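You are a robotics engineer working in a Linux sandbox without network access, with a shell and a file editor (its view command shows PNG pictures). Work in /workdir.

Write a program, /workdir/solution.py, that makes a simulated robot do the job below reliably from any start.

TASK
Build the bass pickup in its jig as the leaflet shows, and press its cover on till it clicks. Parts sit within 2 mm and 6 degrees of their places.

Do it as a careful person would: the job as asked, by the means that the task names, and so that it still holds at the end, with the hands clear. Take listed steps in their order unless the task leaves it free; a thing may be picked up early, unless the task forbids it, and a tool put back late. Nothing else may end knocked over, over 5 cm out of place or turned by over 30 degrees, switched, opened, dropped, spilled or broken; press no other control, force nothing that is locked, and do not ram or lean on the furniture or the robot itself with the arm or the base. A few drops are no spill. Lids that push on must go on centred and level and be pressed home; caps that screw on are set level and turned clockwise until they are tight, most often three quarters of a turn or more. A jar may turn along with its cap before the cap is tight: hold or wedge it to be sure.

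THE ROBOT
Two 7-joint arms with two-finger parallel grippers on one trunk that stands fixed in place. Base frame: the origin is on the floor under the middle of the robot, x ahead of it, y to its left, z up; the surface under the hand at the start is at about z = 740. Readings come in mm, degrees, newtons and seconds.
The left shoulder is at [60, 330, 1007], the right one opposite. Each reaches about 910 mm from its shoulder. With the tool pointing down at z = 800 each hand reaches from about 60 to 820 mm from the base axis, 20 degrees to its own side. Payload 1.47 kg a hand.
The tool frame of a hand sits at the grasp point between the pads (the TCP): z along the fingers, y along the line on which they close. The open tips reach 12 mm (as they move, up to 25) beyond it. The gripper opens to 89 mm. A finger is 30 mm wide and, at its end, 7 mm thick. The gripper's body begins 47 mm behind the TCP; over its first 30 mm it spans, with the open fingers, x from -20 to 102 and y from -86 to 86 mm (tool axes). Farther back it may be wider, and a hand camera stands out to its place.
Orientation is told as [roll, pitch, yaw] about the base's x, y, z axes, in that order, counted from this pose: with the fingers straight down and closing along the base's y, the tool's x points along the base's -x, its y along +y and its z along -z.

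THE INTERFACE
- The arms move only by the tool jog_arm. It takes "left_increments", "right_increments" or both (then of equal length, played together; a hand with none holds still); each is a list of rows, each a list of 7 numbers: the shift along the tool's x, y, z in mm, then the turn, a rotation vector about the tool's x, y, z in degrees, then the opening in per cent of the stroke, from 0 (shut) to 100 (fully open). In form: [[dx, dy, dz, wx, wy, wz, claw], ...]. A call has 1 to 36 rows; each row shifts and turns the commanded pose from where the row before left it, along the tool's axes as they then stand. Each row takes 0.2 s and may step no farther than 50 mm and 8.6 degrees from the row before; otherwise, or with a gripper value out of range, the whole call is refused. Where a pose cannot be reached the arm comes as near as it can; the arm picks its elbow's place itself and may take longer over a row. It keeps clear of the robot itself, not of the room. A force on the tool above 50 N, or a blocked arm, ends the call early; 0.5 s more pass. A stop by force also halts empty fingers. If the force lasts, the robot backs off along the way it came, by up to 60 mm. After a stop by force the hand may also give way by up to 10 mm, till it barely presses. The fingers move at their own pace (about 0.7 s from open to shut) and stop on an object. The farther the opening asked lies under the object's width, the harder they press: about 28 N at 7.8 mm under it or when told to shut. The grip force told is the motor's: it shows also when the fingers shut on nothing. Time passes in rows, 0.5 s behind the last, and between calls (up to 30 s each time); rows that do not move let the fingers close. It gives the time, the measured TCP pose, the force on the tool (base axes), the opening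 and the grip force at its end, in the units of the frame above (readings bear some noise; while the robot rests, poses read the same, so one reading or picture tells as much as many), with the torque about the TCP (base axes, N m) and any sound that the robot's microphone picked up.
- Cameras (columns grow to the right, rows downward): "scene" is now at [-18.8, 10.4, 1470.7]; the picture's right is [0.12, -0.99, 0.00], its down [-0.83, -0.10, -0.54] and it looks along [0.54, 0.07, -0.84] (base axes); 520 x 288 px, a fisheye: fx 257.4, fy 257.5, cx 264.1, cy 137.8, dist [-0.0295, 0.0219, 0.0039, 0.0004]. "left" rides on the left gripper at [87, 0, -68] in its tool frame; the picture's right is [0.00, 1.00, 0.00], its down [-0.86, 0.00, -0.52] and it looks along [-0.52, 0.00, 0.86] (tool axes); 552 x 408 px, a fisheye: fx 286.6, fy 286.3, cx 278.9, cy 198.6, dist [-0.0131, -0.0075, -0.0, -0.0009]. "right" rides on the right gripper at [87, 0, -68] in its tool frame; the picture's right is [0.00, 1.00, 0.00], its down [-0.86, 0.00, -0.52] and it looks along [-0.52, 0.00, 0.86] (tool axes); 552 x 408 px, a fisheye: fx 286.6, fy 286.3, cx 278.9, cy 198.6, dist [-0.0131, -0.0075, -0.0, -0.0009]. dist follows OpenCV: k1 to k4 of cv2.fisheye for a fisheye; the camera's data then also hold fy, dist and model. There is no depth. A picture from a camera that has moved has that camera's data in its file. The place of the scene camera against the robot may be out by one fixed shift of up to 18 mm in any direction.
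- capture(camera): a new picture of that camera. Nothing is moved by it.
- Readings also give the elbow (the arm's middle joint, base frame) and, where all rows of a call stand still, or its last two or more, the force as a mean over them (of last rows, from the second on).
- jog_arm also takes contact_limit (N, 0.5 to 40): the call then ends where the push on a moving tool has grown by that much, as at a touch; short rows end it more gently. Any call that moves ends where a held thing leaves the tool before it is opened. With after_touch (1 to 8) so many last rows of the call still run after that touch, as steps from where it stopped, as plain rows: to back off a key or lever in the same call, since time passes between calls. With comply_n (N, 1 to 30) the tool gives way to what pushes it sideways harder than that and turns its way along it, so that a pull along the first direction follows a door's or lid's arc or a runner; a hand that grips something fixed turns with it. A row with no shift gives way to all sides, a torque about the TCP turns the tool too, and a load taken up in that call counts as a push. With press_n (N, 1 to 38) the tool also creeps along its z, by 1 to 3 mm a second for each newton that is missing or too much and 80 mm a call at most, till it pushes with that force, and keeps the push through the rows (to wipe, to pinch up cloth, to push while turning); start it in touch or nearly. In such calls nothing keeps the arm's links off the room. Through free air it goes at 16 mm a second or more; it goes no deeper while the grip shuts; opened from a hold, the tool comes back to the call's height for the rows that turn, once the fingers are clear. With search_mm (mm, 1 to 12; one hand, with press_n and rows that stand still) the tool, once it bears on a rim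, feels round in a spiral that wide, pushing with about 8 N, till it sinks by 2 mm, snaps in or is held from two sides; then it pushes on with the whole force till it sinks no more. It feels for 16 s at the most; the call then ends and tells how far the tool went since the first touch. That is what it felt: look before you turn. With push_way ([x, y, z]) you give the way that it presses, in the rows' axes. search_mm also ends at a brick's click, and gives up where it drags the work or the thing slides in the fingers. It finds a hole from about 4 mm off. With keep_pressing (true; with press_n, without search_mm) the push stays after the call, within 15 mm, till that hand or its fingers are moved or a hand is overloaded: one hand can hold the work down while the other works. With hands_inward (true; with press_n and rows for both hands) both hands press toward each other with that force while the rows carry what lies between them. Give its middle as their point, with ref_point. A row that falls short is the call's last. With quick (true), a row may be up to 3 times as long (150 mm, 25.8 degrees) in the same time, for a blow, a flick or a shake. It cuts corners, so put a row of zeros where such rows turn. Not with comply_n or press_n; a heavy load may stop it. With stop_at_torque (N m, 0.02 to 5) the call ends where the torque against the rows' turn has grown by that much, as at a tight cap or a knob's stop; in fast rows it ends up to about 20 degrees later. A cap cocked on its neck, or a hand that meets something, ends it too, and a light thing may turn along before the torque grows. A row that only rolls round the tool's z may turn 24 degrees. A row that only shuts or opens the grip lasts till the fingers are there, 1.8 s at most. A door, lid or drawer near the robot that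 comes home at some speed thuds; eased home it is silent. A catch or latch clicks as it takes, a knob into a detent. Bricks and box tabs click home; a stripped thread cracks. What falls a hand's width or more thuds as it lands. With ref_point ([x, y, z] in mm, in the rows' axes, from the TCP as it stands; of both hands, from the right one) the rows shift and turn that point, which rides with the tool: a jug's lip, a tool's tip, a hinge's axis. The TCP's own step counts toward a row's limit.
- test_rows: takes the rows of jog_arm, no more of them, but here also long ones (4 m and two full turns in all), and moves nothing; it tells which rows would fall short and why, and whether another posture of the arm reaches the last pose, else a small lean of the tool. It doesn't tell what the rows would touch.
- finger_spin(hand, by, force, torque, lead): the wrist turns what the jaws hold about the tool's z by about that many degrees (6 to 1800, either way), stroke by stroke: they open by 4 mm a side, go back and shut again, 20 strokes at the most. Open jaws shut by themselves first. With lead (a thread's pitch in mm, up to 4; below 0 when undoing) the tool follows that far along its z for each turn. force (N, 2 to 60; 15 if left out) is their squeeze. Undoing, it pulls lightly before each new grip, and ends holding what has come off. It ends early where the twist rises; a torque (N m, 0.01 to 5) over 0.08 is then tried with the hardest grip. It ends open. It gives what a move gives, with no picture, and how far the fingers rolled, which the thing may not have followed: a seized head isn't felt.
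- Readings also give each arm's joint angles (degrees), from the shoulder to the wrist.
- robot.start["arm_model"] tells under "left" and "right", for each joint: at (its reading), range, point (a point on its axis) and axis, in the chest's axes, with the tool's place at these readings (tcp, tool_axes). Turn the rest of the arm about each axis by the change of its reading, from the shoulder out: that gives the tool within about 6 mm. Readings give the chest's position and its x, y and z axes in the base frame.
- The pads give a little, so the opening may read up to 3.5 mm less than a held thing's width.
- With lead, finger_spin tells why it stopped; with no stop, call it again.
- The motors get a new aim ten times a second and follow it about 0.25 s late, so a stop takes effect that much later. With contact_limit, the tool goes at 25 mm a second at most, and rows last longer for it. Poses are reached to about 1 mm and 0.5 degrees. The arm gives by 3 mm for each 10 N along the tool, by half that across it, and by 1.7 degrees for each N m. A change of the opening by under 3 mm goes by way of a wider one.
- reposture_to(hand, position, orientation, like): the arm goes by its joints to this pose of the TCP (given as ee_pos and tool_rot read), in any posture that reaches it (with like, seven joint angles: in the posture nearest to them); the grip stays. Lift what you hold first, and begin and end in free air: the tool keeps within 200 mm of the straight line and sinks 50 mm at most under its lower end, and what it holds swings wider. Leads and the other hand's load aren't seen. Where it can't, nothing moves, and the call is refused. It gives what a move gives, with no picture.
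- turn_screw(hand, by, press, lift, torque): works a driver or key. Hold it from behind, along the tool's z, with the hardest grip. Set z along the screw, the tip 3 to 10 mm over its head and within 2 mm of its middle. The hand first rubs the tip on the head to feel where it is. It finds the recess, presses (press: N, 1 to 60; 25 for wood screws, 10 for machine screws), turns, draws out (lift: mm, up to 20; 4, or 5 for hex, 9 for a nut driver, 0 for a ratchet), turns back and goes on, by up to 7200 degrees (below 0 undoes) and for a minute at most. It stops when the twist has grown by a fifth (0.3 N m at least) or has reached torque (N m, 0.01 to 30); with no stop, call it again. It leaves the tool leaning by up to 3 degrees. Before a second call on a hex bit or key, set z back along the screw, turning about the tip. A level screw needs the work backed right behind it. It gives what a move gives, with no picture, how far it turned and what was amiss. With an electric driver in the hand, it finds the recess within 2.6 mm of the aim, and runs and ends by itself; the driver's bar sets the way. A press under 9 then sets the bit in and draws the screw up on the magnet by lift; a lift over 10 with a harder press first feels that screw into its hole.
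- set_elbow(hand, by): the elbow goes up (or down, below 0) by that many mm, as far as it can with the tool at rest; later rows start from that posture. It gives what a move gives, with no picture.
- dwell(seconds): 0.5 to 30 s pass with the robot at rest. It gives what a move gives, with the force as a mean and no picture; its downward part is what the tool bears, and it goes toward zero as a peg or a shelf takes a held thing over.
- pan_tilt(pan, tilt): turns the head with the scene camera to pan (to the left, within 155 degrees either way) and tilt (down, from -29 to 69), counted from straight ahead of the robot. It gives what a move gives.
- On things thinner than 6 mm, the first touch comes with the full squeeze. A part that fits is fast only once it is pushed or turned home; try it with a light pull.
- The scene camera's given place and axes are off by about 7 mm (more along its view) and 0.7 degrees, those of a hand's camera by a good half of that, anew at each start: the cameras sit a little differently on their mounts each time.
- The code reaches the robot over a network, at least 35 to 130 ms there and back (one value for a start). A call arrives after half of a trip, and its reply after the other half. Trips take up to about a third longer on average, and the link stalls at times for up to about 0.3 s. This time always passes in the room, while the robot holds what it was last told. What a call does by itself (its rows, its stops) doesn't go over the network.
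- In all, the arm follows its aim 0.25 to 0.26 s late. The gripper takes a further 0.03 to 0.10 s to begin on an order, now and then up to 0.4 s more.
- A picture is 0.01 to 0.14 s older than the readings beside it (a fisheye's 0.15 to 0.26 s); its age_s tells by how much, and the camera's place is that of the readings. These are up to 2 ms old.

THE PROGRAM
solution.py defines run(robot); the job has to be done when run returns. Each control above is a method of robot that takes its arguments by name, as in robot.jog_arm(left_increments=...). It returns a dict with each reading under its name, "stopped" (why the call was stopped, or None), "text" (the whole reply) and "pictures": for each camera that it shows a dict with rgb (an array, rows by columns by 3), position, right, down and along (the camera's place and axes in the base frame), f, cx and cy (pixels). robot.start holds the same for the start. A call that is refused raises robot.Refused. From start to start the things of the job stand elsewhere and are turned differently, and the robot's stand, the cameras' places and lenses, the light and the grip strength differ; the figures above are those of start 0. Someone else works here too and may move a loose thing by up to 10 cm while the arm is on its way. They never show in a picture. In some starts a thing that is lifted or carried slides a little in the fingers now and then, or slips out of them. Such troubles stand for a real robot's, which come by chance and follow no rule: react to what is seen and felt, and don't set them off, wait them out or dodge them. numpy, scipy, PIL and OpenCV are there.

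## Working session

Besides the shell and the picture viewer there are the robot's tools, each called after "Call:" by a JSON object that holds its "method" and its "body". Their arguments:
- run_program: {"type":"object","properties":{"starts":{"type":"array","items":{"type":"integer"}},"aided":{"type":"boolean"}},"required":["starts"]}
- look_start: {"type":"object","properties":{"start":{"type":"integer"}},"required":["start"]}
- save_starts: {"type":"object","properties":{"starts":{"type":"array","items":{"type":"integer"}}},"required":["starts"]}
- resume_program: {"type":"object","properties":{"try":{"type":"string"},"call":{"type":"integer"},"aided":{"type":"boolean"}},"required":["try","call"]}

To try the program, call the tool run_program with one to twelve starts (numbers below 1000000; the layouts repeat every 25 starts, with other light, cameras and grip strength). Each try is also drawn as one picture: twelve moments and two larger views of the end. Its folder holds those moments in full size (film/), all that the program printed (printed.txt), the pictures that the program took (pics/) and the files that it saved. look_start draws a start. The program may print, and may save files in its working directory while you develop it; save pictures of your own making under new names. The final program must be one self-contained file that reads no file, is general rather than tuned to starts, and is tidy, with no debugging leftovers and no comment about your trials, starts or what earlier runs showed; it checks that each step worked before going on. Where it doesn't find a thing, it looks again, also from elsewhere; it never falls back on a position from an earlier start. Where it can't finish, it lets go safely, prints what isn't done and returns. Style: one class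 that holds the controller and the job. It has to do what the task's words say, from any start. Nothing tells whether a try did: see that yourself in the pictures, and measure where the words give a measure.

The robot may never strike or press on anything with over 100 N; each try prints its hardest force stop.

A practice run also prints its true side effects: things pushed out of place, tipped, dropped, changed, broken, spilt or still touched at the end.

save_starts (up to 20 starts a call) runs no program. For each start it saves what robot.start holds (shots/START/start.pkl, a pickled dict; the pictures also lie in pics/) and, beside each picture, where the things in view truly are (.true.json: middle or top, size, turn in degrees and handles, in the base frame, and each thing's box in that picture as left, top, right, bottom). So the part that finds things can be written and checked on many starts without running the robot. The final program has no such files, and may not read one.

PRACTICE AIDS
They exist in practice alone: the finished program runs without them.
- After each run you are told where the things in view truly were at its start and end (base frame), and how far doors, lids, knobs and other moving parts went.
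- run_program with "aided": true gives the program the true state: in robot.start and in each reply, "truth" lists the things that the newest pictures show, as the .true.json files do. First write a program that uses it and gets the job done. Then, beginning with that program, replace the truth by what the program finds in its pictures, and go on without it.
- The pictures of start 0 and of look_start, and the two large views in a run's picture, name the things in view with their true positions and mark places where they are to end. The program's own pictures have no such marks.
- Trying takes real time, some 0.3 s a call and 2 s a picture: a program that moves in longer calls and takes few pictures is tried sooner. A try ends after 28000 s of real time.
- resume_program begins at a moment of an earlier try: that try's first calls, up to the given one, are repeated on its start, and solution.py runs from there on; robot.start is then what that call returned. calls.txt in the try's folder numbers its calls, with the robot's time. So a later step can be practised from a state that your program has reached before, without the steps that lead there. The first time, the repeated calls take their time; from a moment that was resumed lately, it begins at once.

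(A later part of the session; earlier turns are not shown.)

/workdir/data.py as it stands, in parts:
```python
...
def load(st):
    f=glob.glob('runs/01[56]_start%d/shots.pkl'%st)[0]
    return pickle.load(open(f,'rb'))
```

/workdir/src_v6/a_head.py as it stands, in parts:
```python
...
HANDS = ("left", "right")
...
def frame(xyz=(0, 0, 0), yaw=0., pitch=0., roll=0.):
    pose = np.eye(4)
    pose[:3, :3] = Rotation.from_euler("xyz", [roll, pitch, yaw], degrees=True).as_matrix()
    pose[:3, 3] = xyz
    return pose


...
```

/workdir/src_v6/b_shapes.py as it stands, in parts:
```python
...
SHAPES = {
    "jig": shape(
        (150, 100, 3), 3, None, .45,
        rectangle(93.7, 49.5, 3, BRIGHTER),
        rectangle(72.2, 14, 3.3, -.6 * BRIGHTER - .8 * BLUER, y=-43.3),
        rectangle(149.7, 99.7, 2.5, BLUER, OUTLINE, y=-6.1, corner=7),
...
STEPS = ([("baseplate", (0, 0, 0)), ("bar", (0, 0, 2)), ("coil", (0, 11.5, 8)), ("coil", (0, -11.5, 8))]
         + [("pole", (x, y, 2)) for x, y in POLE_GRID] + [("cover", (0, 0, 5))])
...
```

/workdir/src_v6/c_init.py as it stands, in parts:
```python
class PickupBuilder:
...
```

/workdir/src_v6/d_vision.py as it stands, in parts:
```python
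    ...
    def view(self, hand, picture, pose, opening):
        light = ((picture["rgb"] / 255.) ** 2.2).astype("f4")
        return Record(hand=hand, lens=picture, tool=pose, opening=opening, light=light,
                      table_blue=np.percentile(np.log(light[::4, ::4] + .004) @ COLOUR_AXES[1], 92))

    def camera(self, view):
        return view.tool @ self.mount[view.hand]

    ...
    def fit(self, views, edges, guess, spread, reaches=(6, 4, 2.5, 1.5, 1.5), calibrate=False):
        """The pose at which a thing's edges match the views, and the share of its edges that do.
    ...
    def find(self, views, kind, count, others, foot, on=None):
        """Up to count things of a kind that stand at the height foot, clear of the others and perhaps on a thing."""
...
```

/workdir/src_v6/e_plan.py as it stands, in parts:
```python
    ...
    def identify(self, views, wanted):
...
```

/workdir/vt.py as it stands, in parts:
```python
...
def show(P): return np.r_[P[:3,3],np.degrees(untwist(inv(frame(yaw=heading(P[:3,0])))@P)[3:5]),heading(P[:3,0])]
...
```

Call:
{"method": "run_program", "body": {"starts": [12,13,14,15,16,17,18,19,20,21,22,23]}}

```text
start 12: the program ran to its end; ended at 733 s after 517 calls; force stops 0; side effects: none; picture: runs/041_start12/film.png
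truly, at the start (base frame, mm): pickup baseplate middle [482.0, 97.0, 750.0], turned 16.0 degrees; ferrite bar middle [485.0, -90.0, 757.0], turned -90.0 degrees; wound coil middle [628.0, 93.0, 746.0], turned -51.0 degrees; wound coil middle [738.0, 168.0, 746.0], turned 85.0 degrees; pole piece middle [537.0, 0.0, 752.0], turned 105.0 degrees; pole piece middle [539.0, -73.0, 752.0], turned -29.0 degrees; pole piece middle [728.0, -29.0, 752.0], turned 80.0 degrees; pole piece middle [694.0, -335.0, 752.0], turned -86.0 degrees; pole piece middle [668.0, 13.0, 752.0], turned 125.0 degrees; pole piece middle [528.0, -342.0, 752.0], turned 137.0 degrees; pole piece middle [505.0, -406.0, 752.0], turned -112.0 degrees; pole piece middle [710.0, -205.0, 752.0], turned -54.0 degrees; pickup cover middle [512.0, -215.0, 750.0], turned -56.0 degrees; pole holder middle [635.0, -280.0, 747.0], turned -90.0 degrees; magnet rest middle [485.0, -90.0, 747.0], turned -90.0 degrees; leaflet middle [862.0, -124.0, 873.0], turned -85.0 degrees
truly, at the end (base frame, mm): pickup baseplate middle [626.0, -89.0, 769.0], turned -90.0 degrees; ferrite bar middle [625.0, -89.0, 764.0], turned -90.0 degrees; wound coil middle [637.0, -89.0, 773.0], turned -90.0 degrees; wound coil middle [614.0, -89.0, 773.0], turned -90.0 degrees; pole piece middle [637.0, -99.0, 773.0], turned 98.0 degrees; pole piece middle [636.0, -118.0, 773.0], turned -28.0 degrees; pole piece middle [614.0, -118.0, 773.0], turned 95.0 degrees; pole piece middle [614.0, -80.0, 773.0], turned -45.0 degrees; pole piece middle [614.0, -61.0, 773.0], turned 62.0 degrees; pole piece middle [637.0, -80.0, 773.0], turned 169.0 degrees; pole piece middle [614.0, -98.0, 773.0], turned 56.0 degrees; pickup cover middle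 [626.0, -89.0, 773.0], turned 90.0 degrees; pole holder middle [635.0, -280.0, 747.0], turned -90.0 degrees; magnet rest middle [485.0, -90.0, 747.0], turned -90.0 degrees
The pickup is built and its cover has clicked.

start 13: the program ran to its end; ended at 963 s after 630 calls; force stops 0; side effects: none; picture: runs/041_start13/film.png
truly, at the start (base frame, mm): pickup baseplate middle [499.0, 149.0, 750.0], turned 177.0 degrees; ferrite bar middle [567.0, -72.0, 757.0], turned -86.0 degrees; wound coil middle [591.0, 186.0, 746.0], turned 102.0 degrees; wound coil middle [735.0, 115.0, 746.0], turned -105.0 degrees; pole piece middle [669.0, 107.0, 752.0], turned 22.0 degrees; pole piece middle [651.0, 64.0, 752.0], turned -143.0 degrees; pole piece middle [558.0, -230.0, 752.0], turned -168.0 degrees; pole piece middle [747.0, -173.0, 752.0], turned 14.0 degrees; pole piece middle [520.0, -154.0, 752.0], turned 45.0 degrees; pole piece middle [577.0, 17.0, 752.0], turned 115.0 degrees; pole piece middle [563.0, -144.0, 752.0], turned -7.0 degrees; pole piece middle [502.0, -94.0, 752.0], turned -165.0 degrees; pickup cover middle [577.0, -393.0, 750.0], turned -33.0 degrees; pole holder middle [685.0, -230.0, 747.0], turned -90.0 degrees; magnet rest middle [567.0, -72.0, 747.0], turned -86.0 degrees
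truly, at the end (base frame, mm): pickup baseplate middle [675.0, -39.0, 769.0], turned -90.0 degrees; wound coil middle [686.0, -39.0, 773.0], turned -90.0 degrees; wound coil middle [663.0, -40.0, 773.0], turned -90.0 degrees; pole piece middle [664.0, -49.0, 773.0], turned 2.0 degrees; pole piece middle [663.0, -11.0, 773.0], turned -101.0 degrees; pole piece middle [686.0, -30.0, 773.0], turned -158.0 degrees; pole piece middle [664.0, -68.0, 773.0], turned 41.0 degrees; pole piece middle [664.0, -30.0, 773.0], turned 65.0 degrees; pole piece middle [686.0, -68.0, 773.0], turned 105.0 degrees; pole piece middle [686.0, -49.0, 773.0], turned 11.0 degrees; pole piece middle [686.0, -11.0, 773.0], turned -159.0 degrees; pickup cover middle [675.0, -39.0, 773.0], turned 90.0 degrees; pole holder middle [685.0, -230.0, 747.0], turned -90.0 degrees
Setback: the pole slipped out of the fingers
The pickup is built and its cover has clicked.

start 14: the program ran to its end; ended at 872 s after 588 calls; force stops 0; side effects: none; picture: runs/041_start14/film.png
truly, at the start (base frame, mm): pickup baseplate middle [569.0, 89.0, 750.0], turned -110.0 degrees; ferrite bar middle [505.0, -44.0, 757.0], turned -81.0 degrees; wound coil middle [572.0, 223.0, 746.0], turned -121.0 degrees; wound coil middle [742.0, 132.0, 746.0], turned -20.0 degrees; pole piece middle [604.0, -131.0, 752.0], turned -6.0 degrees; pole piece middle [491.0, 61.0, 752.0], turned 86.0 degrees; pole piece middle [772.0, -154.0, 752.0], turned 121.0 degrees; pole piece middle [537.0, -332.0, 752.0], turned -151.0 degrees; pole piece middle [623.0, -328.0, 752.0], turned -179.0 degrees; pole piece middle [590.0, -315.0, 752.0], turned 102.0 degrees; pole piece middle [790.0, -321.0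, 752.0], turned 75.0 degrees; pole piece middle [785.0, -121.0, 752.0], turned -60.0 degrees; pickup cover middle [540.0, -175.0, 750.0], turned -65.0 degrees; magnet rest middle [505.0, -44.0, 747.0], turned -81.0 degrees; pole holder middle [685.0, -230.0, 747.0], turned -90.0 degrees
truly, at the end (base frame, mm): pickup baseplate middle [675.0, -40.0, 769.0], turned -90.0 degrees; wound coil middle [687.0, -40.0, 773.0], turned 89.0 degrees; wound coil middle [664.0, -41.0, 773.0], turned -90.0 degrees; pole piece middle [686.0, -68.0, 773.0], turned -29.0 degrees; pole piece middle [687.0, -12.0, 773.0], turned 59.0 degrees; pole piece middle [664.0, -31.0, 773.0], turned 169.0 degrees; pole piece middle [664.0, -50.0, 773.0], turned -29.0 degrees; pickup cover middle [675.0, -40.0, 773.0], turned 90.0 degrees; pole holder middle [685.0, -230.0, 747.0], turned -90.0 degrees
Setback: the coil is no longer where it was
The pickup is built and its cover has clicked.

start 15: the program ran to its end; ended at 689 s after 459 calls; force stops 0; side effects: none; picture: runs/041_start15/film.png
truly, at the start (base frame, mm): pickup baseplate middle [537.0, 343.0, 750.0], turned -135.0 degrees; ferrite bar middle [500.0, 80.0, 757.0], turned -71.0 degrees; wound coil middle [512.0, 220.0, 746.0], turned -75.0 degrees; wound coil middle [750.0, 388.0, 746.0], turned -20.0 degrees; pole piece middle [780.0, -37.0, 752.0], turned -125.0 degrees; pole piece middle [562.0, 31.0, 752.0], turned -176.0 degrees; pole piece middle [613.0, -31.0, 752.0], turned 168.0 degrees; pole piece middle [646.0, 262.0, 752.0], turned -166.0 degrees; pole piece middle [677.0, 207.0, 752.0], turned -60.0 degrees; pole piece middle [666.0, 299.0, 752.0], turned -134.0 degrees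; pole piece middle [600.0, 5.0, 752.0], turned -67.0 degrees; pole piece middle [730.0, -200.0, 752.0], turned -108.0 degrees; pickup cover middle [558.0, -130.0, 750.0], turned 173.0 degrees; magnet rest middle [500.0, 80.0, 747.0], turned -71.0 degrees; pole holder middle [685.0, -80.0, 747.0], turned -90.0 degrees
truly, at the end (base frame, mm): pole piece middle [664.0, 82.0, 773.0], turned -126.0 degrees; pole piece middle [687.0, 139.0, 773.0], turned -164.0 degrees; pole piece middle [687.0, 101.0, 773.0], turned 172.0 degrees; pole piece middle [686.0, 82.0, 773.0], turned 177.0 degrees; pole piece middle [664.0, 120.0, 773.0], turned 23.0 degrees; pole piece middle [663.0, 140.0, 773.0], turned -146.0 degrees; pole piece middle [687.0, 120.0, 773.0], turned -49.0 degrees; pole piece middle [664.0, 102.0, 773.0], turned -96.0 degrees; pickup cover middle [675.0, 111.0, 773.0], turned 90.0 degrees; magnet rest middle [500.0, 80.0, 747.0], turned -71.0 degrees
The pickup is built and its cover has clicked.

start 16: the program ran to its end; ended at 919 s after 598 calls; force stops 0; side effects: none; picture: runs/041_start16/film.png
truly, at the start (base frame, mm): pickup baseplate middle [530.0, 55.0, 750.0], turned 100.0 degrees; ferrite bar middle [512.0, -107.0, 757.0], turned -108.0 degrees; wound coil middle [706.0, -111.0, 746.0], turned -96.0 degrees; wound coil middle [590.0, 162.0, 746.0], turned -138.0 degrees; pole piece middle [564.0, -326.0, 752.0], turned 37.0 degrees; pole piece middle [557.0, -385.0, 752.0], turned -89.0 degrees; pole piece middle [701.0, -343.0, 752.0], turned -35.0 degrees; pole piece middle [586.0, -463.0, 752.0], turned 60.0 degrees; pole piece middle [443.0, 21.0, 752.0], turned 108.0 degrees; pole piece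 middle [561.0, -214.0, 752.0], turned 140.0 degrees; pole piece middle [591.0, -10.0, 752.0], turned 40.0 degrees; pole piece middle [454.0, -95.0, 752.0], turned 69.0 degrees; pickup cover middle [469.0, -263.0, 750.0], turned -88.0 degrees; magnet rest middle [512.0, -107.0, 747.0], turned -108.0 degrees; pole holder middle [635.0, -280.0, 747.0], turned -90.0 degrees
truly, at the end (base frame, mm): pickup baseplate middle [625.0, -89.0, 769.0], turned 90.0 degrees; ferrite bar middle [625.0, -89.0, 764.0], turned -90.0 degrees; wound coil middle [692.0, -157.0, 746.0], turned -97.0 degrees; wound coil middle [637.0, -89.0, 773.0], turned 90.0 degrees; pole piece middle [564.0, -326.0, 752.0], turned 37.0 degrees; pole piece middle [557.0, -385.0, 752.0], turned -89.0 degrees; pole piece middle [701.0, -343.0, 752.0], turned -35.0 degrees; pole piece middle [586.0, -463.0, 752.0], turned 60.0 degrees; pole piece middle [443.0, 21.0, 752.0], turned 108.0 degrees; pole piece middle [561.0, -214.0, 752.0], turned 140.0 degrees; pole piece middle [591.0, -10.0, 752.0], turned 40.0 degrees; pole piece middle [454.0, -95.0, 752.0], turned 69.0 degrees; pickup cover middle [469.0, -263.0, 750.0], turned -88.0 degrees; pole holder middle [635.0, -280.0, 747.0], turned -90.0 degrees; magnet rest middle [512.0, -107.0, 747.0], turned -108.0 degrees
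Setback: the coil is out of the fingers' reach
Setback: the coil is out of the fingers' reach
Setback: the coil is out of the fingers' reach
Setback: the coil is out of the fingers' reach
Setback: the coil is out of the fingers' reach
Setback: the coil is out of the fingers' reach
Not done: seating the coil, seating the pole, seating the pole, seating the pole, seating the pole, seating the pole, seating the pole, seating the pole, seating the pole, seating the cover, pressing the cover home.

start 17: the program ran to its end; ended at 839 s after 562 calls; force stops 0; side effects: none; picture: runs/041_start17/film.png
truly, at the start (base frame, mm): pickup baseplate middle [516.0, 258.0, 751.0], turned -51.0 degrees; ferrite bar middle [443.0, 45.0, 757.0], turned -85.0 degrees; wound coil middle [553.0, 0.0, 746.0], turned -98.0 degrees; wound coil middle [667.0, 179.0, 746.0], turned 10.0 degrees; pole piece middle [704.0, -106.0, 752.0], turned -112.0 degrees; pole piece middle [719.0, -164.0, 752.0], turned -31.0 degrees; pole piece middle [707.0, -15.0, 752.0], turned -128.0 degrees; pole piece middle [531.0, -234.0, 752.0], turned -121.0 degrees; pole piece middle [554.0, 157.0, 752.0], turned -81.0 degrees; pole piece middle [498.0, 50.0, 752.0], turned 42.0 degrees; pole piece middle [701.0, 49.0, 752.0], turned 171.0 degrees; pole piece middle [483.0, -70.0, 752.0], turned 14.0 degrees; pickup cover middle [516.0, -151.0, 750.0], turned -110.0 degrees; magnet rest middle [443.0, 45.0, 747.0], turned -85.0 degrees; pole holder middle [635.0, -130.0, 747.0], turned -90.0 degrees
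truly, at the end (base frame, mm): pickup baseplate middle [625.0, 60.0, 769.0], turned -90.0 degrees; wound coil middle [614.0, 61.0, 773.0], turned -90.0 degrees; wound coil middle [637.0, 61.0, 773.0], turned -90.0 degrees; pole piece middle [614.0, 70.0, 773.0], turned -171.0 degrees; pole piece middle [614.0, 32.0, 773.0], turned 65.0 degrees; pole piece middle [614.0, 51.0, 773.0], turned -103.0 degrees; pole piece middle [637.0, 51.0, 773.0], turned -98.0 degrees; pole piece middle [637.0, 32.0, 773.0], turned -140.0 degrees; pole piece middle [637.0, 70.0, 773.0], turned 55.0 degrees; pole piece middle [614.0, 89.0, 773.0], turned -120.0 degrees; pole piece middle [637.0, 89.0, 773.0], turned 36.0 degrees; pickup cover middle [625.0, 60.0, 773.0], turned -90.0 degrees; tuning machine middle [705.0, -574.0, 758.0], turned -90.0 degrees
Setback: the cover slipped out of the fingers
The pickup is built and its cover has clicked.

start 18: the program ran to its end; ended at 688 s after 467 calls; force stops 0; side effects: none; picture: runs/041_start18/film.png
truly, at the start (base frame, mm): pickup baseplate middle [570.0, 237.0, 750.0], turned -116.0 degrees; ferrite bar middle [531.0, 116.0, 757.0], turned -89.0 degrees; wound coil middle [596.0, 336.0, 746.0], turned 152.0 degrees; wound coil middle [696.0, 256.0, 746.0], turned -142.0 degrees; pole piece middle [768.0, 81.0, 752.0], turned 154.0 degrees; pole piece middle [517.0, 5.0, 752.0], turned -2.0 degrees; pole piece middle [596.0, 29.0, 752.0], turned -86.0 degrees; pole piece middle [829.0, -236.0, 752.0], turned -67.0 degrees; pole piece middle [739.0, 165.0, 752.0], turned 101.0 degrees; pole piece middle [746.0, -197.0, 752.0], turned 16.0 degrees; pole piece middle [599.0, -142.0, 752.0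], turned 141.0 degrees; pole piece middle [689.0, 192.0, 752.0], turned 86.0 degrees; pickup cover middle [528.0, -74.0, 750.0], turned -167.0 degrees; magnet rest middle [531.0, 116.0, 747.0], turned -89.0 degrees
truly, at the end (base frame, mm): pole piece middle [664.0, 51.0, 773.0], turned 111.0 degrees; pole piece middle [686.0, 89.0, 773.0], turned 11.0 degrees; pole piece middle [687.0, 70.0, 773.0], turned -105.0 degrees; pole piece middle [664.0, 32.0, 773.0], turned -77.0 degrees; pole piece middle [663.0, 89.0, 773.0], turned 170.0 degrees; pole piece middle [663.0, 70.0, 773.0], turned 35.0 degrees; pole piece middle [687.0, 50.0, 773.0], turned 168.0 degrees; pole piece middle [686.0, 31.0, 773.0], turned 71.0 degrees; pickup cover middle [675.0, 60.0, 773.0], turned 90.0 degrees; magnet rest middle [531.0, 116.0, 747.0], turned -89.0 degrees
The pickup is built and its cover has clicked.

start 19: the program ran to its end; ended at 700 s after 494 calls; force stops 0; side effects: none; picture: runs/041_start19/film.png
truly, at the start (base frame, mm): pickup baseplate middle [463.0, 228.0, 750.0], turned -13.0 degrees; ferrite bar middle [480.0, -59.0, 757.0], turned -61.0 degrees; wound coil middle [696.0, 126.0, 746.0], turned 64.0 degrees; wound coil middle [597.0, 223.0, 746.0], turned -22.0 degrees; pole piece middle [485.0, -139.0, 752.0], turned -143.0 degrees; pole piece middle [489.0, -306.0, 752.0], turned 52.0 degrees; pole piece middle [599.0, 109.0, 752.0], turned 40.0 degrees; pole piece middle [705.0, 51.0, 752.0], turned -95.0 degrees; pole piece middle [459.0, 103.0, 752.0], turned 58.0 degrees; pole piece middle [516.0, 76.0, 752.0], turned 52.0 degrees; pole piece middle [503.0, -263.0, 752.0], turned 10.0 degrees; pole piece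 middle [549.0, -398.0, 752.0], turned -62.0 degrees; pickup cover middle [770.0, -371.0, 750.0], turned -137.0 degrees; magnet rest middle [480.0, -59.0, 747.0], turned -61.0 degrees; pole holder middle [635.0, -230.0, 747.0], turned -90.0 degrees; leaflet middle [876.0, 42.0, 873.0], turned -94.0 degrees
truly, at the end (base frame, mm): pickup baseplate middle [625.0, -40.0, 769.0], turned -90.0 degrees; wound coil middle [613.0, -40.0, 773.0], turned 89.0 degrees; wound coil middle [636.0, -40.0, 773.0], turned -90.0 degrees; pole piece middle [637.0, -31.0, 773.0], turned -127.0 degrees; pole piece middle [636.0, -50.0, 773.0], turned 80.0 degrees; pole piece middle [613.0, -50.0, 773.0], turned 15.0 degrees; pole piece middle [613.0, -69.0, 773.0], turned -32.0 degrees; pole piece middle [637.0, -12.0, 773.0], turned 56.0 degrees; pole piece middle [613.0, -12.0, 773.0], turned 33.0 degrees; pole piece middle [637.0, -69.0, 773.0], turned 14.0 degrees; pole piece middle [613.0, -31.0, 773.0], turned -22.0 degrees; pickup cover middle [625.0, -40.0, 773.0], turned -90.0 degrees; pole holder middle [635.0, -230.0, 747.0], turned -90.0 degrees
The pickup is built and its cover has clicked.

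start 20: the program ran to its end; ended at 795 s after 552 calls; force stops 0; side effects: none; picture: runs/041_start20/film.png
truly, at the start (base frame, mm): pickup baseplate middle [553.0, 340.0, 750.0], turned -41.0 degrees; ferrite bar middle [615.0, 121.0, 757.0], turned -85.0 degrees; wound coil middle [640.0, 340.0, 746.0], turned -101.0 degrees; wound coil middle [714.0, 301.0, 746.0], turned 82.0 degrees; pole piece middle [626.0, -221.0, 752.0], turned -28.0 degrees; pole piece middle [646.0, 254.0, 752.0], turned 61.0 degrees; pole piece middle [634.0, 50.0, 752.0], turned -96.0 degrees; pole piece middle [665.0, -123.0, 752.0], turned -177.0 degrees; pole piece middle [798.0, 115.0, 752.0], turned -144.0 degrees; pole piece middle [550.0, 4.0, 752.0], turned -90.0 degrees; pole piece middle [810.0, 38.0, 752.0], turned -120.0 degrees; pole piece middle [696.0, -191.0, 752.0], turned -3.0 degrees; pickup cover middle [600.0, -51.0, 750.0], turned 171.0 degrees; magnet rest middle [615.0, 121.0, 747.0], turned -85.0 degrees; pole holder middle [735.0, -80.0, 747.0], turned -90.0 degrees
truly, at the end (base frame, mm): pole piece middle [737.0, 120.0, 773.0], turned -9.0 degrees; pole piece middle [737.0, 82.0, 773.0], turned 37.0 degrees; pole piece middle [737.0, 101.0, 773.0], turned -124.0 degrees; pole piece middle [714.0, 139.0, 773.0], turned -158.0 degrees; pole piece middle [714.0, 101.0, 773.0], turned -160.0 degrees; pole piece middle [737.0, 139.0, 773.0], turned -52.0 degrees; pole piece middle [714.0, 81.0, 773.0], turned -143.0 degrees; pole piece middle [714.0, 120.0, 773.0], turned 12.0 degrees; pickup cover middle [725.0, 110.0, 773.0], turned 90.0 degrees
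Setback: the pole slipped out of the fingers
Setback: the pole does not show in the fingers
The pickup is built and its cover has clicked.

start 21: the program ran to its end; ended at 770 s after 504 calls; force stops 0; side effects: none; picture: runs/041_start21/film.png
truly, at the start (base frame, mm): pickup baseplate middle [618.0, 273.0, 750.0], turned -160.0 degrees; ferrite bar middle [498.0, -11.0, 757.0], turned -97.0 degrees; wound coil middle [623.0, 164.0, 746.0], turned 129.0 degrees; wound coil middle [754.0, 142.0, 746.0], turned 26.0 degrees; pole piece middle [578.0, -32.0, 752.0], turned -159.0 degrees; pole piece middle [503.0, -195.0, 752.0], turned 124.0 degrees; pole piece middle [777.0, -167.0, 752.0], turned 88.0 degrees; pole piece middle [627.0, -115.0, 752.0], turned 177.0 degrees; pole piece middle [561.0, -275.0, 752.0], turned -52.0 degrees; pole piece middle [755.0, -134.0, 752.0], turned -133.0 degrees; pickup cover middle [593.0, -198.0, 750.0], turned 87.0 degrees; magnet rest middle [498.0, -11.0, 747.0], turned -97.0 degrees; pole holder middle [685.0, -180.0, 747.0], turned -90.0 degrees
truly, at the end (base frame, mm): pickup baseplate middle [675.0, 11.0, 769.0], turned 90.0 degrees; wound coil middle [686.0, 11.0, 773.0], turned 90.0 degrees; wound coil middle [664.0, 11.0, 773.0], turned -90.0 degrees; pole piece middle [686.0, 1.0, 773.0], turned -165.0 degrees; pole piece middle [663.0, -18.0, 773.0], turned 132.0 degrees; pole piece middle [686.0, 39.0, 773.0], turned 140.0 degrees; pole piece middle [664.0, 20.0, 773.0], turned 102.0 degrees; pole piece middle [686.0, -18.0, 773.0], turned -160.0 degrees; pole piece middle [686.0, 21.0, 773.0], turned -31.0 degrees; pole piece middle [664.0, 1.0, 773.0], turned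 173.0 degrees; pole piece middle [663.0, 39.0, 773.0], turned -117.0 degrees; pickup cover middle [675.0, 11.0, 773.0], turned 90.0 degrees
The pickup is built and its cover has clicked.

start 22: the program ran to its end; ended at 465 s after 291 calls; force stops 0; side effects: none; picture: runs/041_start22/film.png
truly, at the start (base frame, mm): pickup baseplate middle [741.0, 119.0, 750.0], turned 144.0 degrees; ferrite bar middle [526.0, 2.0, 757.0], turned -106.0 degrees; wound coil middle [533.0, 160.0, 746.0], turned 3.0 degrees; wound coil middle [781.0, -88.0, 746.0], turned -91.0 degrees; pole piece middle [616.0, -223.0, 752.0], turned 22.0 degrees; pole piece middle [663.0, 100.0, 752.0], turned 104.0 degrees; pole piece middle [604.0, -382.0, 752.0], turned 171.0 degrees; pole piece middle [508.0, -78.0, 752.0], turned 4.0 degrees; pole piece middle [756.0, -261.0, 752.0], turned 29.0 degrees; pole piece middle [595.0, -118.0, 752.0], turned -176.0 degrees; pole piece middle [724.0, -349.0, 752.0], turned 162.0 degrees; pole piece middle [555.0, -101.0, 752.0], turned 91.0 degrees; pickup cover middle [530.0, -239.0, 750.0], turned -142.0 degrees; magnet rest middle [526.0, 2.0, 747.0], turned -106.0 degrees; pole holder middle [685.0, -230.0, 747.0], turned -90.0 degrees
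truly, at the end (base frame, mm): pickup baseplate middle [701.0, 149.0, 751.0], turned 140.0 degrees; ferrite bar middle [526.0, 2.0, 757.0], turned -106.0 degrees; wound coil middle [533.0, 160.0, 746.0], turned 3.0 degrees; wound coil middle [781.0, -88.0, 746.0], turned -91.0 degrees; pole piece middle [616.0, -223.0, 752.0], turned 22.0 degrees; pole piece middle [663.0, 100.0, 752.0], turned 104.0 degrees; pole piece middle [604.0, -382.0, 752.0], turned 171.0 degrees; pole piece middle [508.0, -78.0, 752.0], turned 4.0 degrees; pole piece middle [595.0, -118.0, 752.0], turned -176.0 degrees; pole piece middle [555.0, -101.0, 752.0], turned 91.0 degrees; pickup cover middle [530.0, -239.0, 750.0], turned -142.0 degrees; pole holder middle [685.0, -230.0, 747.0], turned -90.0 degrees
Not done: seating the baseplate, seating the bar, seating the coil, seating the coil, seating the pole, seating the pole, seating the pole, seating the pole, seating the pole, seating the pole, seating the pole, seating the pole, seating the cover, pressing the cover home.

start 23: the program ran to its end; ended at 659 s after 464 calls; force stops 0; side effects: none; picture: runs/041_start23/film.png
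truly, at the start (base frame, mm): pickup baseplate middle [434.0, 205.0, 750.0], turned 142.0 degrees; ferrite bar middle [408.0, 75.0, 757.0], turned -110.0 degrees; wound coil middle [554.0, 169.0, 746.0], turned -135.0 degrees; wound coil middle [539.0, 297.0, 746.0], turned 25.0 degrees; pole piece middle [655.0, 134.0, 752.0], turned 121.0 degrees; pole piece middle [514.0, 109.0, 752.0], turned 138.0 degrees; pole piece middle [621.0, 162.0, 752.0], turned 11.0 degrees; pole piece middle [437.0, -109.0, 752.0], turned 117.0 degrees; pole piece middle [644.0, 51.0, 752.0], turned 42.0 degrees; pole piece middle [506.0, -179.0, 752.0], turned 10.0 degrees; pole piece middle [660.0, -200.0, 752.0], turned -21.0 degrees; pole piece middle [442.0, -28.0, 752.0], turned 54.0 degrees; pickup cover middle [527.0, -334.0, 750.0], turned -1.0 degrees; magnet rest middle [408.0, 75.0, 747.0], turned -110.0 degrees; pole holder middle [585.0, -180.0, 747.0], turned -90.0 degrees; leaflet middle [832.0, 100.0, 873.0], turned -73.0 degrees
truly, at the end (base frame, mm): pickup baseplate middle [575.0, 10.0, 769.0], turned 90.0 degrees; wound coil middle [564.0, 10.0, 773.0], turned 90.0 degrees; wound coil middle [586.0, 10.0, 773.0], turned -90.0 degrees; pole piece middle [564.0, 1.0, 773.0], turned 163.0 degrees; pole piece middle [586.0, -18.0, 773.0], turned 157.0 degrees; pole piece middle [564.0, 39.0, 773.0], turned 47.0 degrees; pole piece middle [587.0, 39.0, 773.0], turned 144.0 degrees; pole piece middle [564.0, 20.0, 773.0], turned 8.0 degrees; pole piece middle [586.0, 1.0, 773.0], turned 26.0 degrees; pole piece middle [564.0, -19.0, 773.0], turned -14.0 degrees; pole piece middle [586.0, 20.0, 773.0], turned 74.0 degrees; pickup cover middle [575.0, 10.0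, 773.0], turned 90.0 degrees; pole holder middle [585.0, -180.0, 747.0], turned -90.0 degrees; tuning machine middle [655.0, -624.0, 758.0], turned -90.0 degrees; magnet rest middle [408.0, 75.0, 747.0], turned -110.0 degrees
The pickup is built and its cover has clicked.
```

View /workdir/runs/041_start16/film.png

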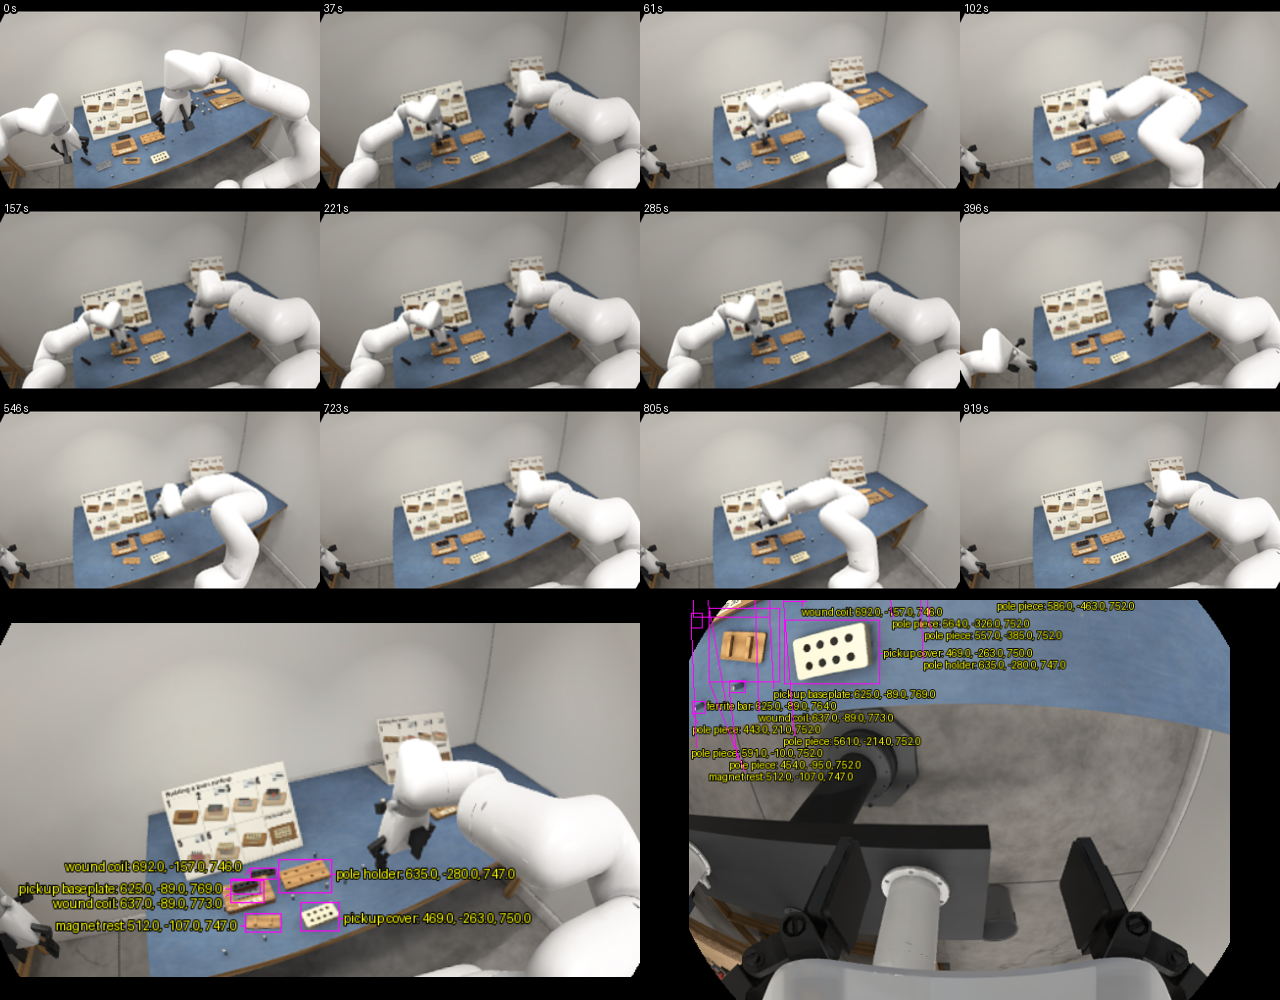

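View /workdir/runs/041_start22/film.png

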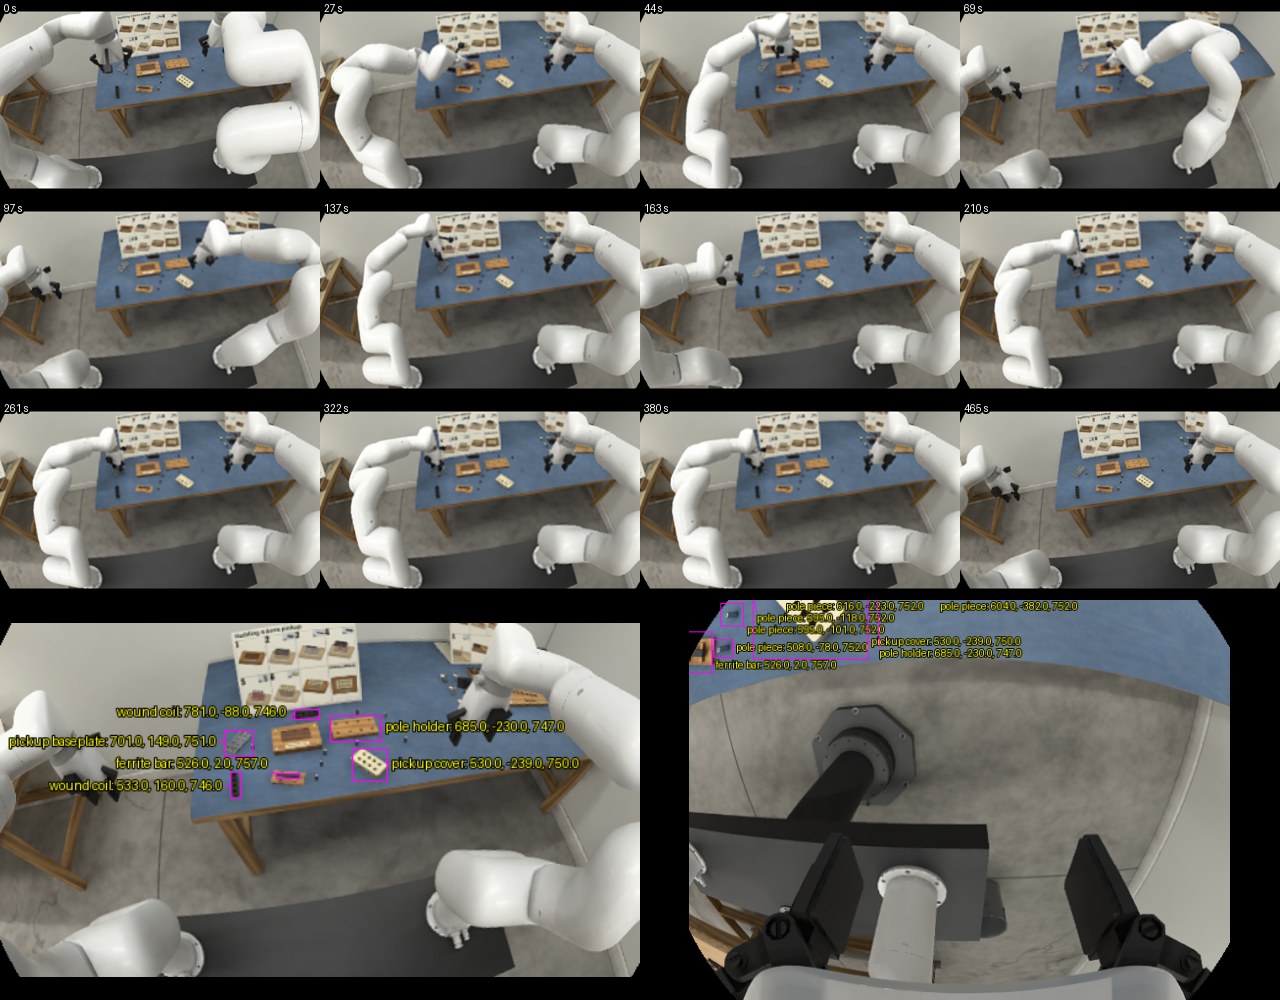

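```bash
cd /workdir; cat mc.py; awk '{print $4}' runs/041_start22/calls.txt | uniq -c | awk '{printf "%s:%s ", $2,$1}' | cut -c1-2500; ls shots | head -40 | tr '\n' ' '
```

```text
from vt import *
from multiprocessing import Pool
import collections
def world(run):
    shots,fits,mount,jig,st=pickle.load(open('runs/%s/shots.pkl'%run,'rb'))
    b=PickupBuilder.__new__(PickupBuilder);b.mount=mount;b.jig=jig;b.parked={h:False for h in HANDS};b.tries=1;b.chance=np.random.default_rng(0);b.load=None
    others=[s for s in st if 'pole' in s[0]][0][2];b.things=[];b.built=[]
    for k,P in others:
        if k!='jig' and apart(P,jig['left'])<45: b.built.append(thing(k,inv(jig['left'])@P))
        else: b.things.append(thing(k,P))
    return b
def sample(b,rng,where):
    J=b.jig['left'];S=b.standing();T=b.table('left')
    while 1:
        yaw=rng.uniform(0,180)
        if where=='wall': z=T;xy=J[:2,3]+rng.uniform(-110,110,2)
        if where=='margin': z=T+22;xy=J[:2,3]+rng.uniform(-70,70,2)
        if where=='top': z=T+40;xy=J[:2,3]+rng.uniform(-40,40,2)
        if where=='table': z=T;xy=J[:2,3]+rng.uniform((-200,-300),(60,300))
        it=thing('fallen pole',frame((*xy,z),yaw),True)
        pts=points_of([o for o in S if o.kind!='leaflet']);pts=pts[pts[:,2]>z+2]
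        gap=beside(it,pts).min(initial=99)
        jig=S[[o.kind for o in S].index('jig')]
        if gap<0: continue
        if where in('wall','table') and (min(beside(o,it.pose[:3,3]) for o in S)<0): continue
        if where=='wall' and beside(it,points_of([jig])).min()>2: continue
        if where=='table' and gap>10: continue
        if where=='margin' and (beside(jig,it.pose[:3,3])>-2 or beside(b.standing()[len(b.things)],it.pose[:3,3])<0 or gap>6): continue
        if where=='top' and min(beside(o,it.pose[:3,3]) for o in S if o.kind=='coil')>-2: continue
        return it
def one(a):
    run,where=a;b=world(run);rng=np.random.default_rng(1);seat=frame((9.5,11.5,2));out=[]
    for i in range(N):
        it=sample(b,rng,where);b.things.append(it);t=time.time();p=b.plan(it,seat);b.things.pop()
        rel=show(inv(b.jig['left'])@it.pose)
        out.append((where,p is not None,p is not None and p.direct,run,np.round(rel[[0,1,5]]).tolist(),round(b.jig['left'][0,3]),time.time()-t))
    return out
N=15
if __name__=='__main__':
    runs=['035_start%d'%i for i in (50,51,52,53,54,55,56)]
    with Pool(2) as p: R=sum(p.map(one,[(r,w) for r in runs for w in('wall','margin','top','table')]),[])
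    for w in('wall','margin','top','table'):
        r=[x for x in R if x[0]==w];print(w,'plan %.2f direct %.2f t %.2f'%tuple(np.mean([[x[1],x[2],x[6]] for x in r],0)),[(x[5],*map(int,x[4])) for x in r if not x[1]][::3][:12])
reposture_to:2 jog_arm:1 dwell:1 capture:1 jog_arm:1 dwell:1 capture:1 jog_arm:2 dwell:1 capture:1 jog_arm:4 dwell:1 capture:1 jog_arm:4 dwell:1 capture:1 jog_arm:4 dwell:1 capture:1 jog_arm:2 reposture_to:1 jog_arm:1 dwell:1 capture:1 jog_arm:2 dwell:1 capture:1 jog_arm:4 dwell:1 capture:1 jog_arm:4 dwell:1 capture:1 jog_arm:4 dwell:1 capture:1 jog_arm:3 dwell:1 capture:1 jog_arm:1 dwell:1 capture:1 jog_arm:1 dwell:1 capture:1 jog_arm:1 dwell:1 capture:1 reposture_to:1 jog_arm:1 dwell:1 capture:1 jog_arm:1 dwell:1 capture:1 jog_arm:1 dwell:1 capture:1 jog_arm:1 dwell:1 capture:1 jog_arm:1 dwell:1 capture:1 jog_arm:1 dwell:1 capture:1 jog_arm:7 dwell:1 capture:1 jog_arm:1 dwell:1 capture:1 jog_arm:1 dwell:1 capture:1 jog_arm:1 dwell:1 capture:1 reposture_to:1 jog_arm:1 dwell:1 capture:1 jog_arm:1 dwell:1 capture:1 jog_arm:1 dwell:1 capture:1 jog_arm:1 dwell:1 capture:1 reposture_to:1 jog_arm:1 dwell:1 capture:1 jog_arm:1 dwell:1 capture:1 jog_arm:10 dwell:1 capture:1 jog_arm:1 dwell:1 capture:1 jog_arm:10 dwell:1 capture:1 jog_arm:1 dwell:1 capture:1 jog_arm:10 dwell:1 capture:1 jog_arm:1 dwell:1 capture:1 jog_arm:10 dwell:1 capture:1 jog_arm:1 dwell:1 capture:1 jog_arm:10 dwell:1 capture:1 jog_arm:1 dwell:1 capture:1 jog_arm:10 dwell:1 capture:1 jog_arm:1 dwell:1 capture:1 jog_arm:10 dwell:1 capture:1 jog_arm:1 dwell:1 capture:1 jog_arm:10 dwell:1 capture:1 jog_arm:1 dwell:1 capture:1 jog_arm:10 dwell:1 capture:1 jog_arm:1 dwell:1 capture:1 jog_arm:10 dwell:1 capture:1 jog_arm:1 dwell:1 capture:1 jog_arm:11 reposture_to:1 
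0 1 10 11 2 3 4 5 6 7 8 9 
```

Call:
{"method": "save_starts", "body": {"starts": [12,13,14,15,16,17,18,19,20,21,22,23]}}

```text
shots/12: start.pkl, pics/000_scene.true.json, pics/000_right.true.json, pics/000_left.true.json
shots/13: start.pkl, pics/000_scene.true.json, pics/000_right.true.json, pics/000_left.true.json
shots/14: start.pkl, pics/000_scene.true.json, pics/000_right.true.json, pics/000_left.true.json
shots/15: start.pkl, pics/000_scene.true.json, pics/000_right.true.json, pics/000_left.true.json
shots/16: start.pkl, pics/000_scene.true.json, pics/000_right.true.json, pics/000_left.true.json
shots/17: start.pkl, pics/000_scene.true.json, pics/000_right.true.json, pics/000_left.true.json
shots/18: start.pkl, pics/000_scene.true.json, pics/000_right.true.json, pics/000_left.true.json
shots/19: start.pkl, pics/000_scene.true.json, pics/000_right.true.json, pics/000_left.true.json
shots/20: start.pkl, pics/000_scene.true.json, pics/000_right.true.json, pics/000_left.true.json
shots/21: start.pkl, pics/000_scene.true.json, pics/000_right.true.json, pics/000_left.true.json
shots/22: start.pkl, pics/000_scene.true.json, pics/000_right.true.json, pics/000_left.true.json
shots/23: start.pkl, pics/000_scene.true.json, pics/000_right.true.json, pics/000_left.true.json
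```

```bash
cd /workdir; ls shots/0 shots/0/pics; ls runs/041_start22/pics | head -8; python3 -c "
import json,glob
f=sorted(glob.glob('shots/0/**/*scene*.true.json',recursive=True))[0];print(f);d=json.load(open(f));print(json.dumps(d)[:1500])"; cat runs/041_start22/pics/$(ls runs/041_start22/pics | grep json | tail -1) | cut -c1-900
```

```text
shots/0:
pics
start.pkl

shots/0/pics:
000_left.json
000_left.png
000_left.true.json
000_right.json
000_right.png
000_right.true.json
000_scene.json
000_scene.png
000_scene.true.json
000_left.json
000_left.png
000_right.json
000_right.png
000_scene.json
000_scene.png
006_left.json
006_left.png
shots/0/pics/000_scene.true.json
{"time_s": 0.0, "things": [{"name": "pickup baseplate", "centre": [588.0, 239.0, 750.0], "size": [92.0, 48.0, 21.0], "yaw": -102.0, "tilt": 0, "foot_top_z": [740.0, 761.0], "box": [207, 93, 235, 109]}, {"name": "ferrite bar", "centre": [541.0, 103.0, 757.0], "size": [68.0, 11.0, 6.0], "yaw": -96.0, "tilt": 0, "foot_top_z": [754.0, 760.0], "box": [245, 108, 264, 114]}, {"name": "wound coil", "centre": [603.0, 36.0, 746.0], "size": [86.0, 22.0, 13.0], "yaw": -95.0, "tilt": 0, "foot_top_z": [740.0, 753.0], "box": [264, 97, 287, 107]}, {"name": "wound coil", "centre": [699.0, 322.0, 746.0], "size": [86.0, 22.0, 13.0], "yaw": 147.0, "tilt": 0, "foot_top_z": [740.0, 753.0], "box": [198, 71, 215, 85]}, {"name": "pole piece", "centre": [491.0, 215.0, 752.0], "size": [10.0, 10.0, 24.0], "yaw": 129.0, "tilt": 0, "foot_top_z": [740.0, 764.0]}, {"name": "pole piece", "centre": [683.0, 192.0, 752.0], "size": [10.0, 10.0, 24.0], "yaw": 156.0, "tilt": 0, "foot_top_z": [740.0, 764.0]}, {"name": "pole piece", "centre": [575.0, -75.0, 752.0], "size": [10.0, 10.0, 24.0], "yaw": 37.0, "tilt": 0, "foot_top_z": [740.0, 764.0]},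 {"name": "pole piece", "centre": [759.0, 116.0, 752.0], "size": [10.0, 10.0, 24.0], "yaw": -86.0, "tilt": 0, "foot_top_z": [740.0, 764.0]}, {"name": "pole piece", "centre": [503.0, -90.0, 752.0], "size": [10.0, 10.0, 24.0], "yaw": 81.0, "tilt": 0, "foot_top_z": [740.0, 764.0]}, {"name": "pole piece", "centre": [670.0, 261.0, 752.0], "size": [10.0, 10.0, 24.0], "yaw": 5.0, "
{"position": [767.2, 93.1, 862.3], "right": [-0.6338, -0.7734, -0.0038], "down": [-0.6635, 0.5412, 0.5166], "along": [-0.3975, 0.33, -0.8562], "f": 286.6, "cx": 278.9, "cy": 198.6, "fy": 286.3, "dist": [-0.0131, -0.0075, -0.0, -0.0009], "model": "fisheye", "age_s": 0.16}
```

```bash
cd /workdir; cat > lay.py <<'E'
from vt import *
import json
from PIL import Image
from multiprocessing import Pool
def load(run):
    d='runs/%s/pics/'%run;b=PickupBuilder.__new__(PickupBuilder);b.built=[];b.things=[];b.jig={};b.parked={h:False for h in HANDS}
    M=frame((87,0,-68));M[:3,:3]=Rotation.from_matrix(np.c_[(0,1,0),(-.86,0,-.52),(-.52,0,.86)]).as_matrix();b.mount={h:M.copy() for h in HANDS};V=[]
    for f in sorted(glob.glob(d+'*.json'),key=lambda f:int(f.split('/')[-1].split('_')[0]))[3:23]:
        j=json.load(open(f));j['rgb']=np.array(Image.open(f[:-4]+'png').convert('RGB'));C=frame(j['position']);C[:3,:3]=Rotation.from_matrix(np.c_[j['right'],j['down'],j['along']]).as_matrix()
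        V.append(b.view(f.split('_')[-1][:-5],j,C@inv(M),88.5))
    return b,V
def one(a):
    run,n=a;b,V=load(run);cv2.setNumThreads(1)
    rough=b.find(V[:1],'jig',1,[],759)[0].pose;jigs={}
    sv=[i for i,v in enumerate(V) if i and abs(b.camera(v)[2,3]-999)<7][:8]
    for h in HANDS:
        jigs[h],q=b.fit([v for v in V[1:sv[0]] if v.hand==h],SHAPES['jig'].edges,rough,(10,10,5,.05,.05,3),(24,16,12,8,5,3,2,1.5,1.5),calibrate=True)
    b.jig=jigs;T=b.identify([V[i] for i in sv],sorted(k for k,_ in STEPS))
    return n,[(t.kind,*np.round(show(t.pose)[[0,1,2,5]],1).tolist()) for t in T]
if __name__=='__main__':
    jobs=[('040_start%d'%(175+i),i) for i in range(12)]+[('041_start%d'%i,i) for i in range(12,24)]
    with Pool(2) as p: R=dict(p.map(one,jobs))
    json.dump(R,open('layouts.json','w'))
    for n,T in R.items():
        J=T[0];print(n,len(T),J[1:3],[(k[:4],round(x-J[1]),round(y-J[2]),round(w)) for k,x,y,z,w in T if k in('leaflet','rest')])
E
nproc; time OMP_NUM_THREADS=1 python3 lay.py
```

```text
2
0 17 (674.0, 59.8) [('rest', -134, 43, 83), ('leaf', 153, 22, -84)]
1 17 (674.0, -39.2) [('rest', -158, 24, 90), ('leaf', 173, -66, -78)]
2 17 (575.6, 60.8) [('rest', -116, 10, 75), ('leaf', 168, 45, -97)]
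3 17 (626.0, 10.7) [('rest', -185, 24, 85), ('leaf', 166, 12, -89)]
4 17 (674.4, 9.6) [('rest', -157, -32, 84), ('leaf', 172, -36, -77)]
5 17 (623.8, 61.1) [('rest', -160, -24, 90), ('leaf', 176, -47, -90)]
6 17 (624.4, 9.4) [('rest', -118, 68, 71), ('leaf', 156, -65, -92)]
7 10 (575.9, 110.8) [('rest', -105, -26, 97), ('leaf', 138, 80, -94)]
8 17 (673.9, 9.7) [('rest', -139, -20, 117), ('leaf', 152, -96, -87)]
9 17 (674.2, 109.6) [('rest', -132, 6, 92), ('leaf', 148, 20, -92)]
10 16 (675.6, 61.2) [('rest', -144, -39, 85), ('leaf', 140, -38, -96)]
11 16 (625.9, -39.1) [('rest', -104, -97, 87), ('leaf', 169, 34, -95)]
12 17 (625.2, -91.0) [('rest', -140, 1, 90), ('leaf', 142, -40, -85)]
13 17 (675.1, -38.5) [('rest', -108, -33, 94), ('leaf', 135, 106, -92)]
14 17 (674.2, -40.8) [('rest', -170, -3, 99), ('leaf', 160, -43, -95)]
15 17 (676.1, 110.0) [('rest', -176, -30, 109), ('leaf', 170, -23, -82)]
16 15 (624.5, -91.2) [('rest', -113, -15, 72), ('leaf', 132, -36, -87)]
17 17 (624.2, 61.0) [('rest', -181, -16, 95), ('leaf', 151, 14, -85)]
18 17 (676.3, 59.4) [('rest', -144, 56, 91), ('leaf', 139, -14, -87)]
19 17 (626.1, -40.1) [('rest', -147, -20, 120), ('leaf', 157, 89, -94)]
20 17 (724.9, 111.2) [('rest', -110, 11, 95), ('leaf', 114, -17, -91)]
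21 17 (674.5, 11.7) [('rest', -176, -22, 83), ('leaf', 166, -2, -85)]
22 17 (676.1, -39.9) [('rest', -149, 41, 73), ('leaf', 143, -44, -89)]
23 17 (575.1, 8.9) [('rest', -167, 65, 70), ('leaf', 170, 52, -73)]
real	2m22.602s
user	4m30.698s
sys	0m3.518s
```

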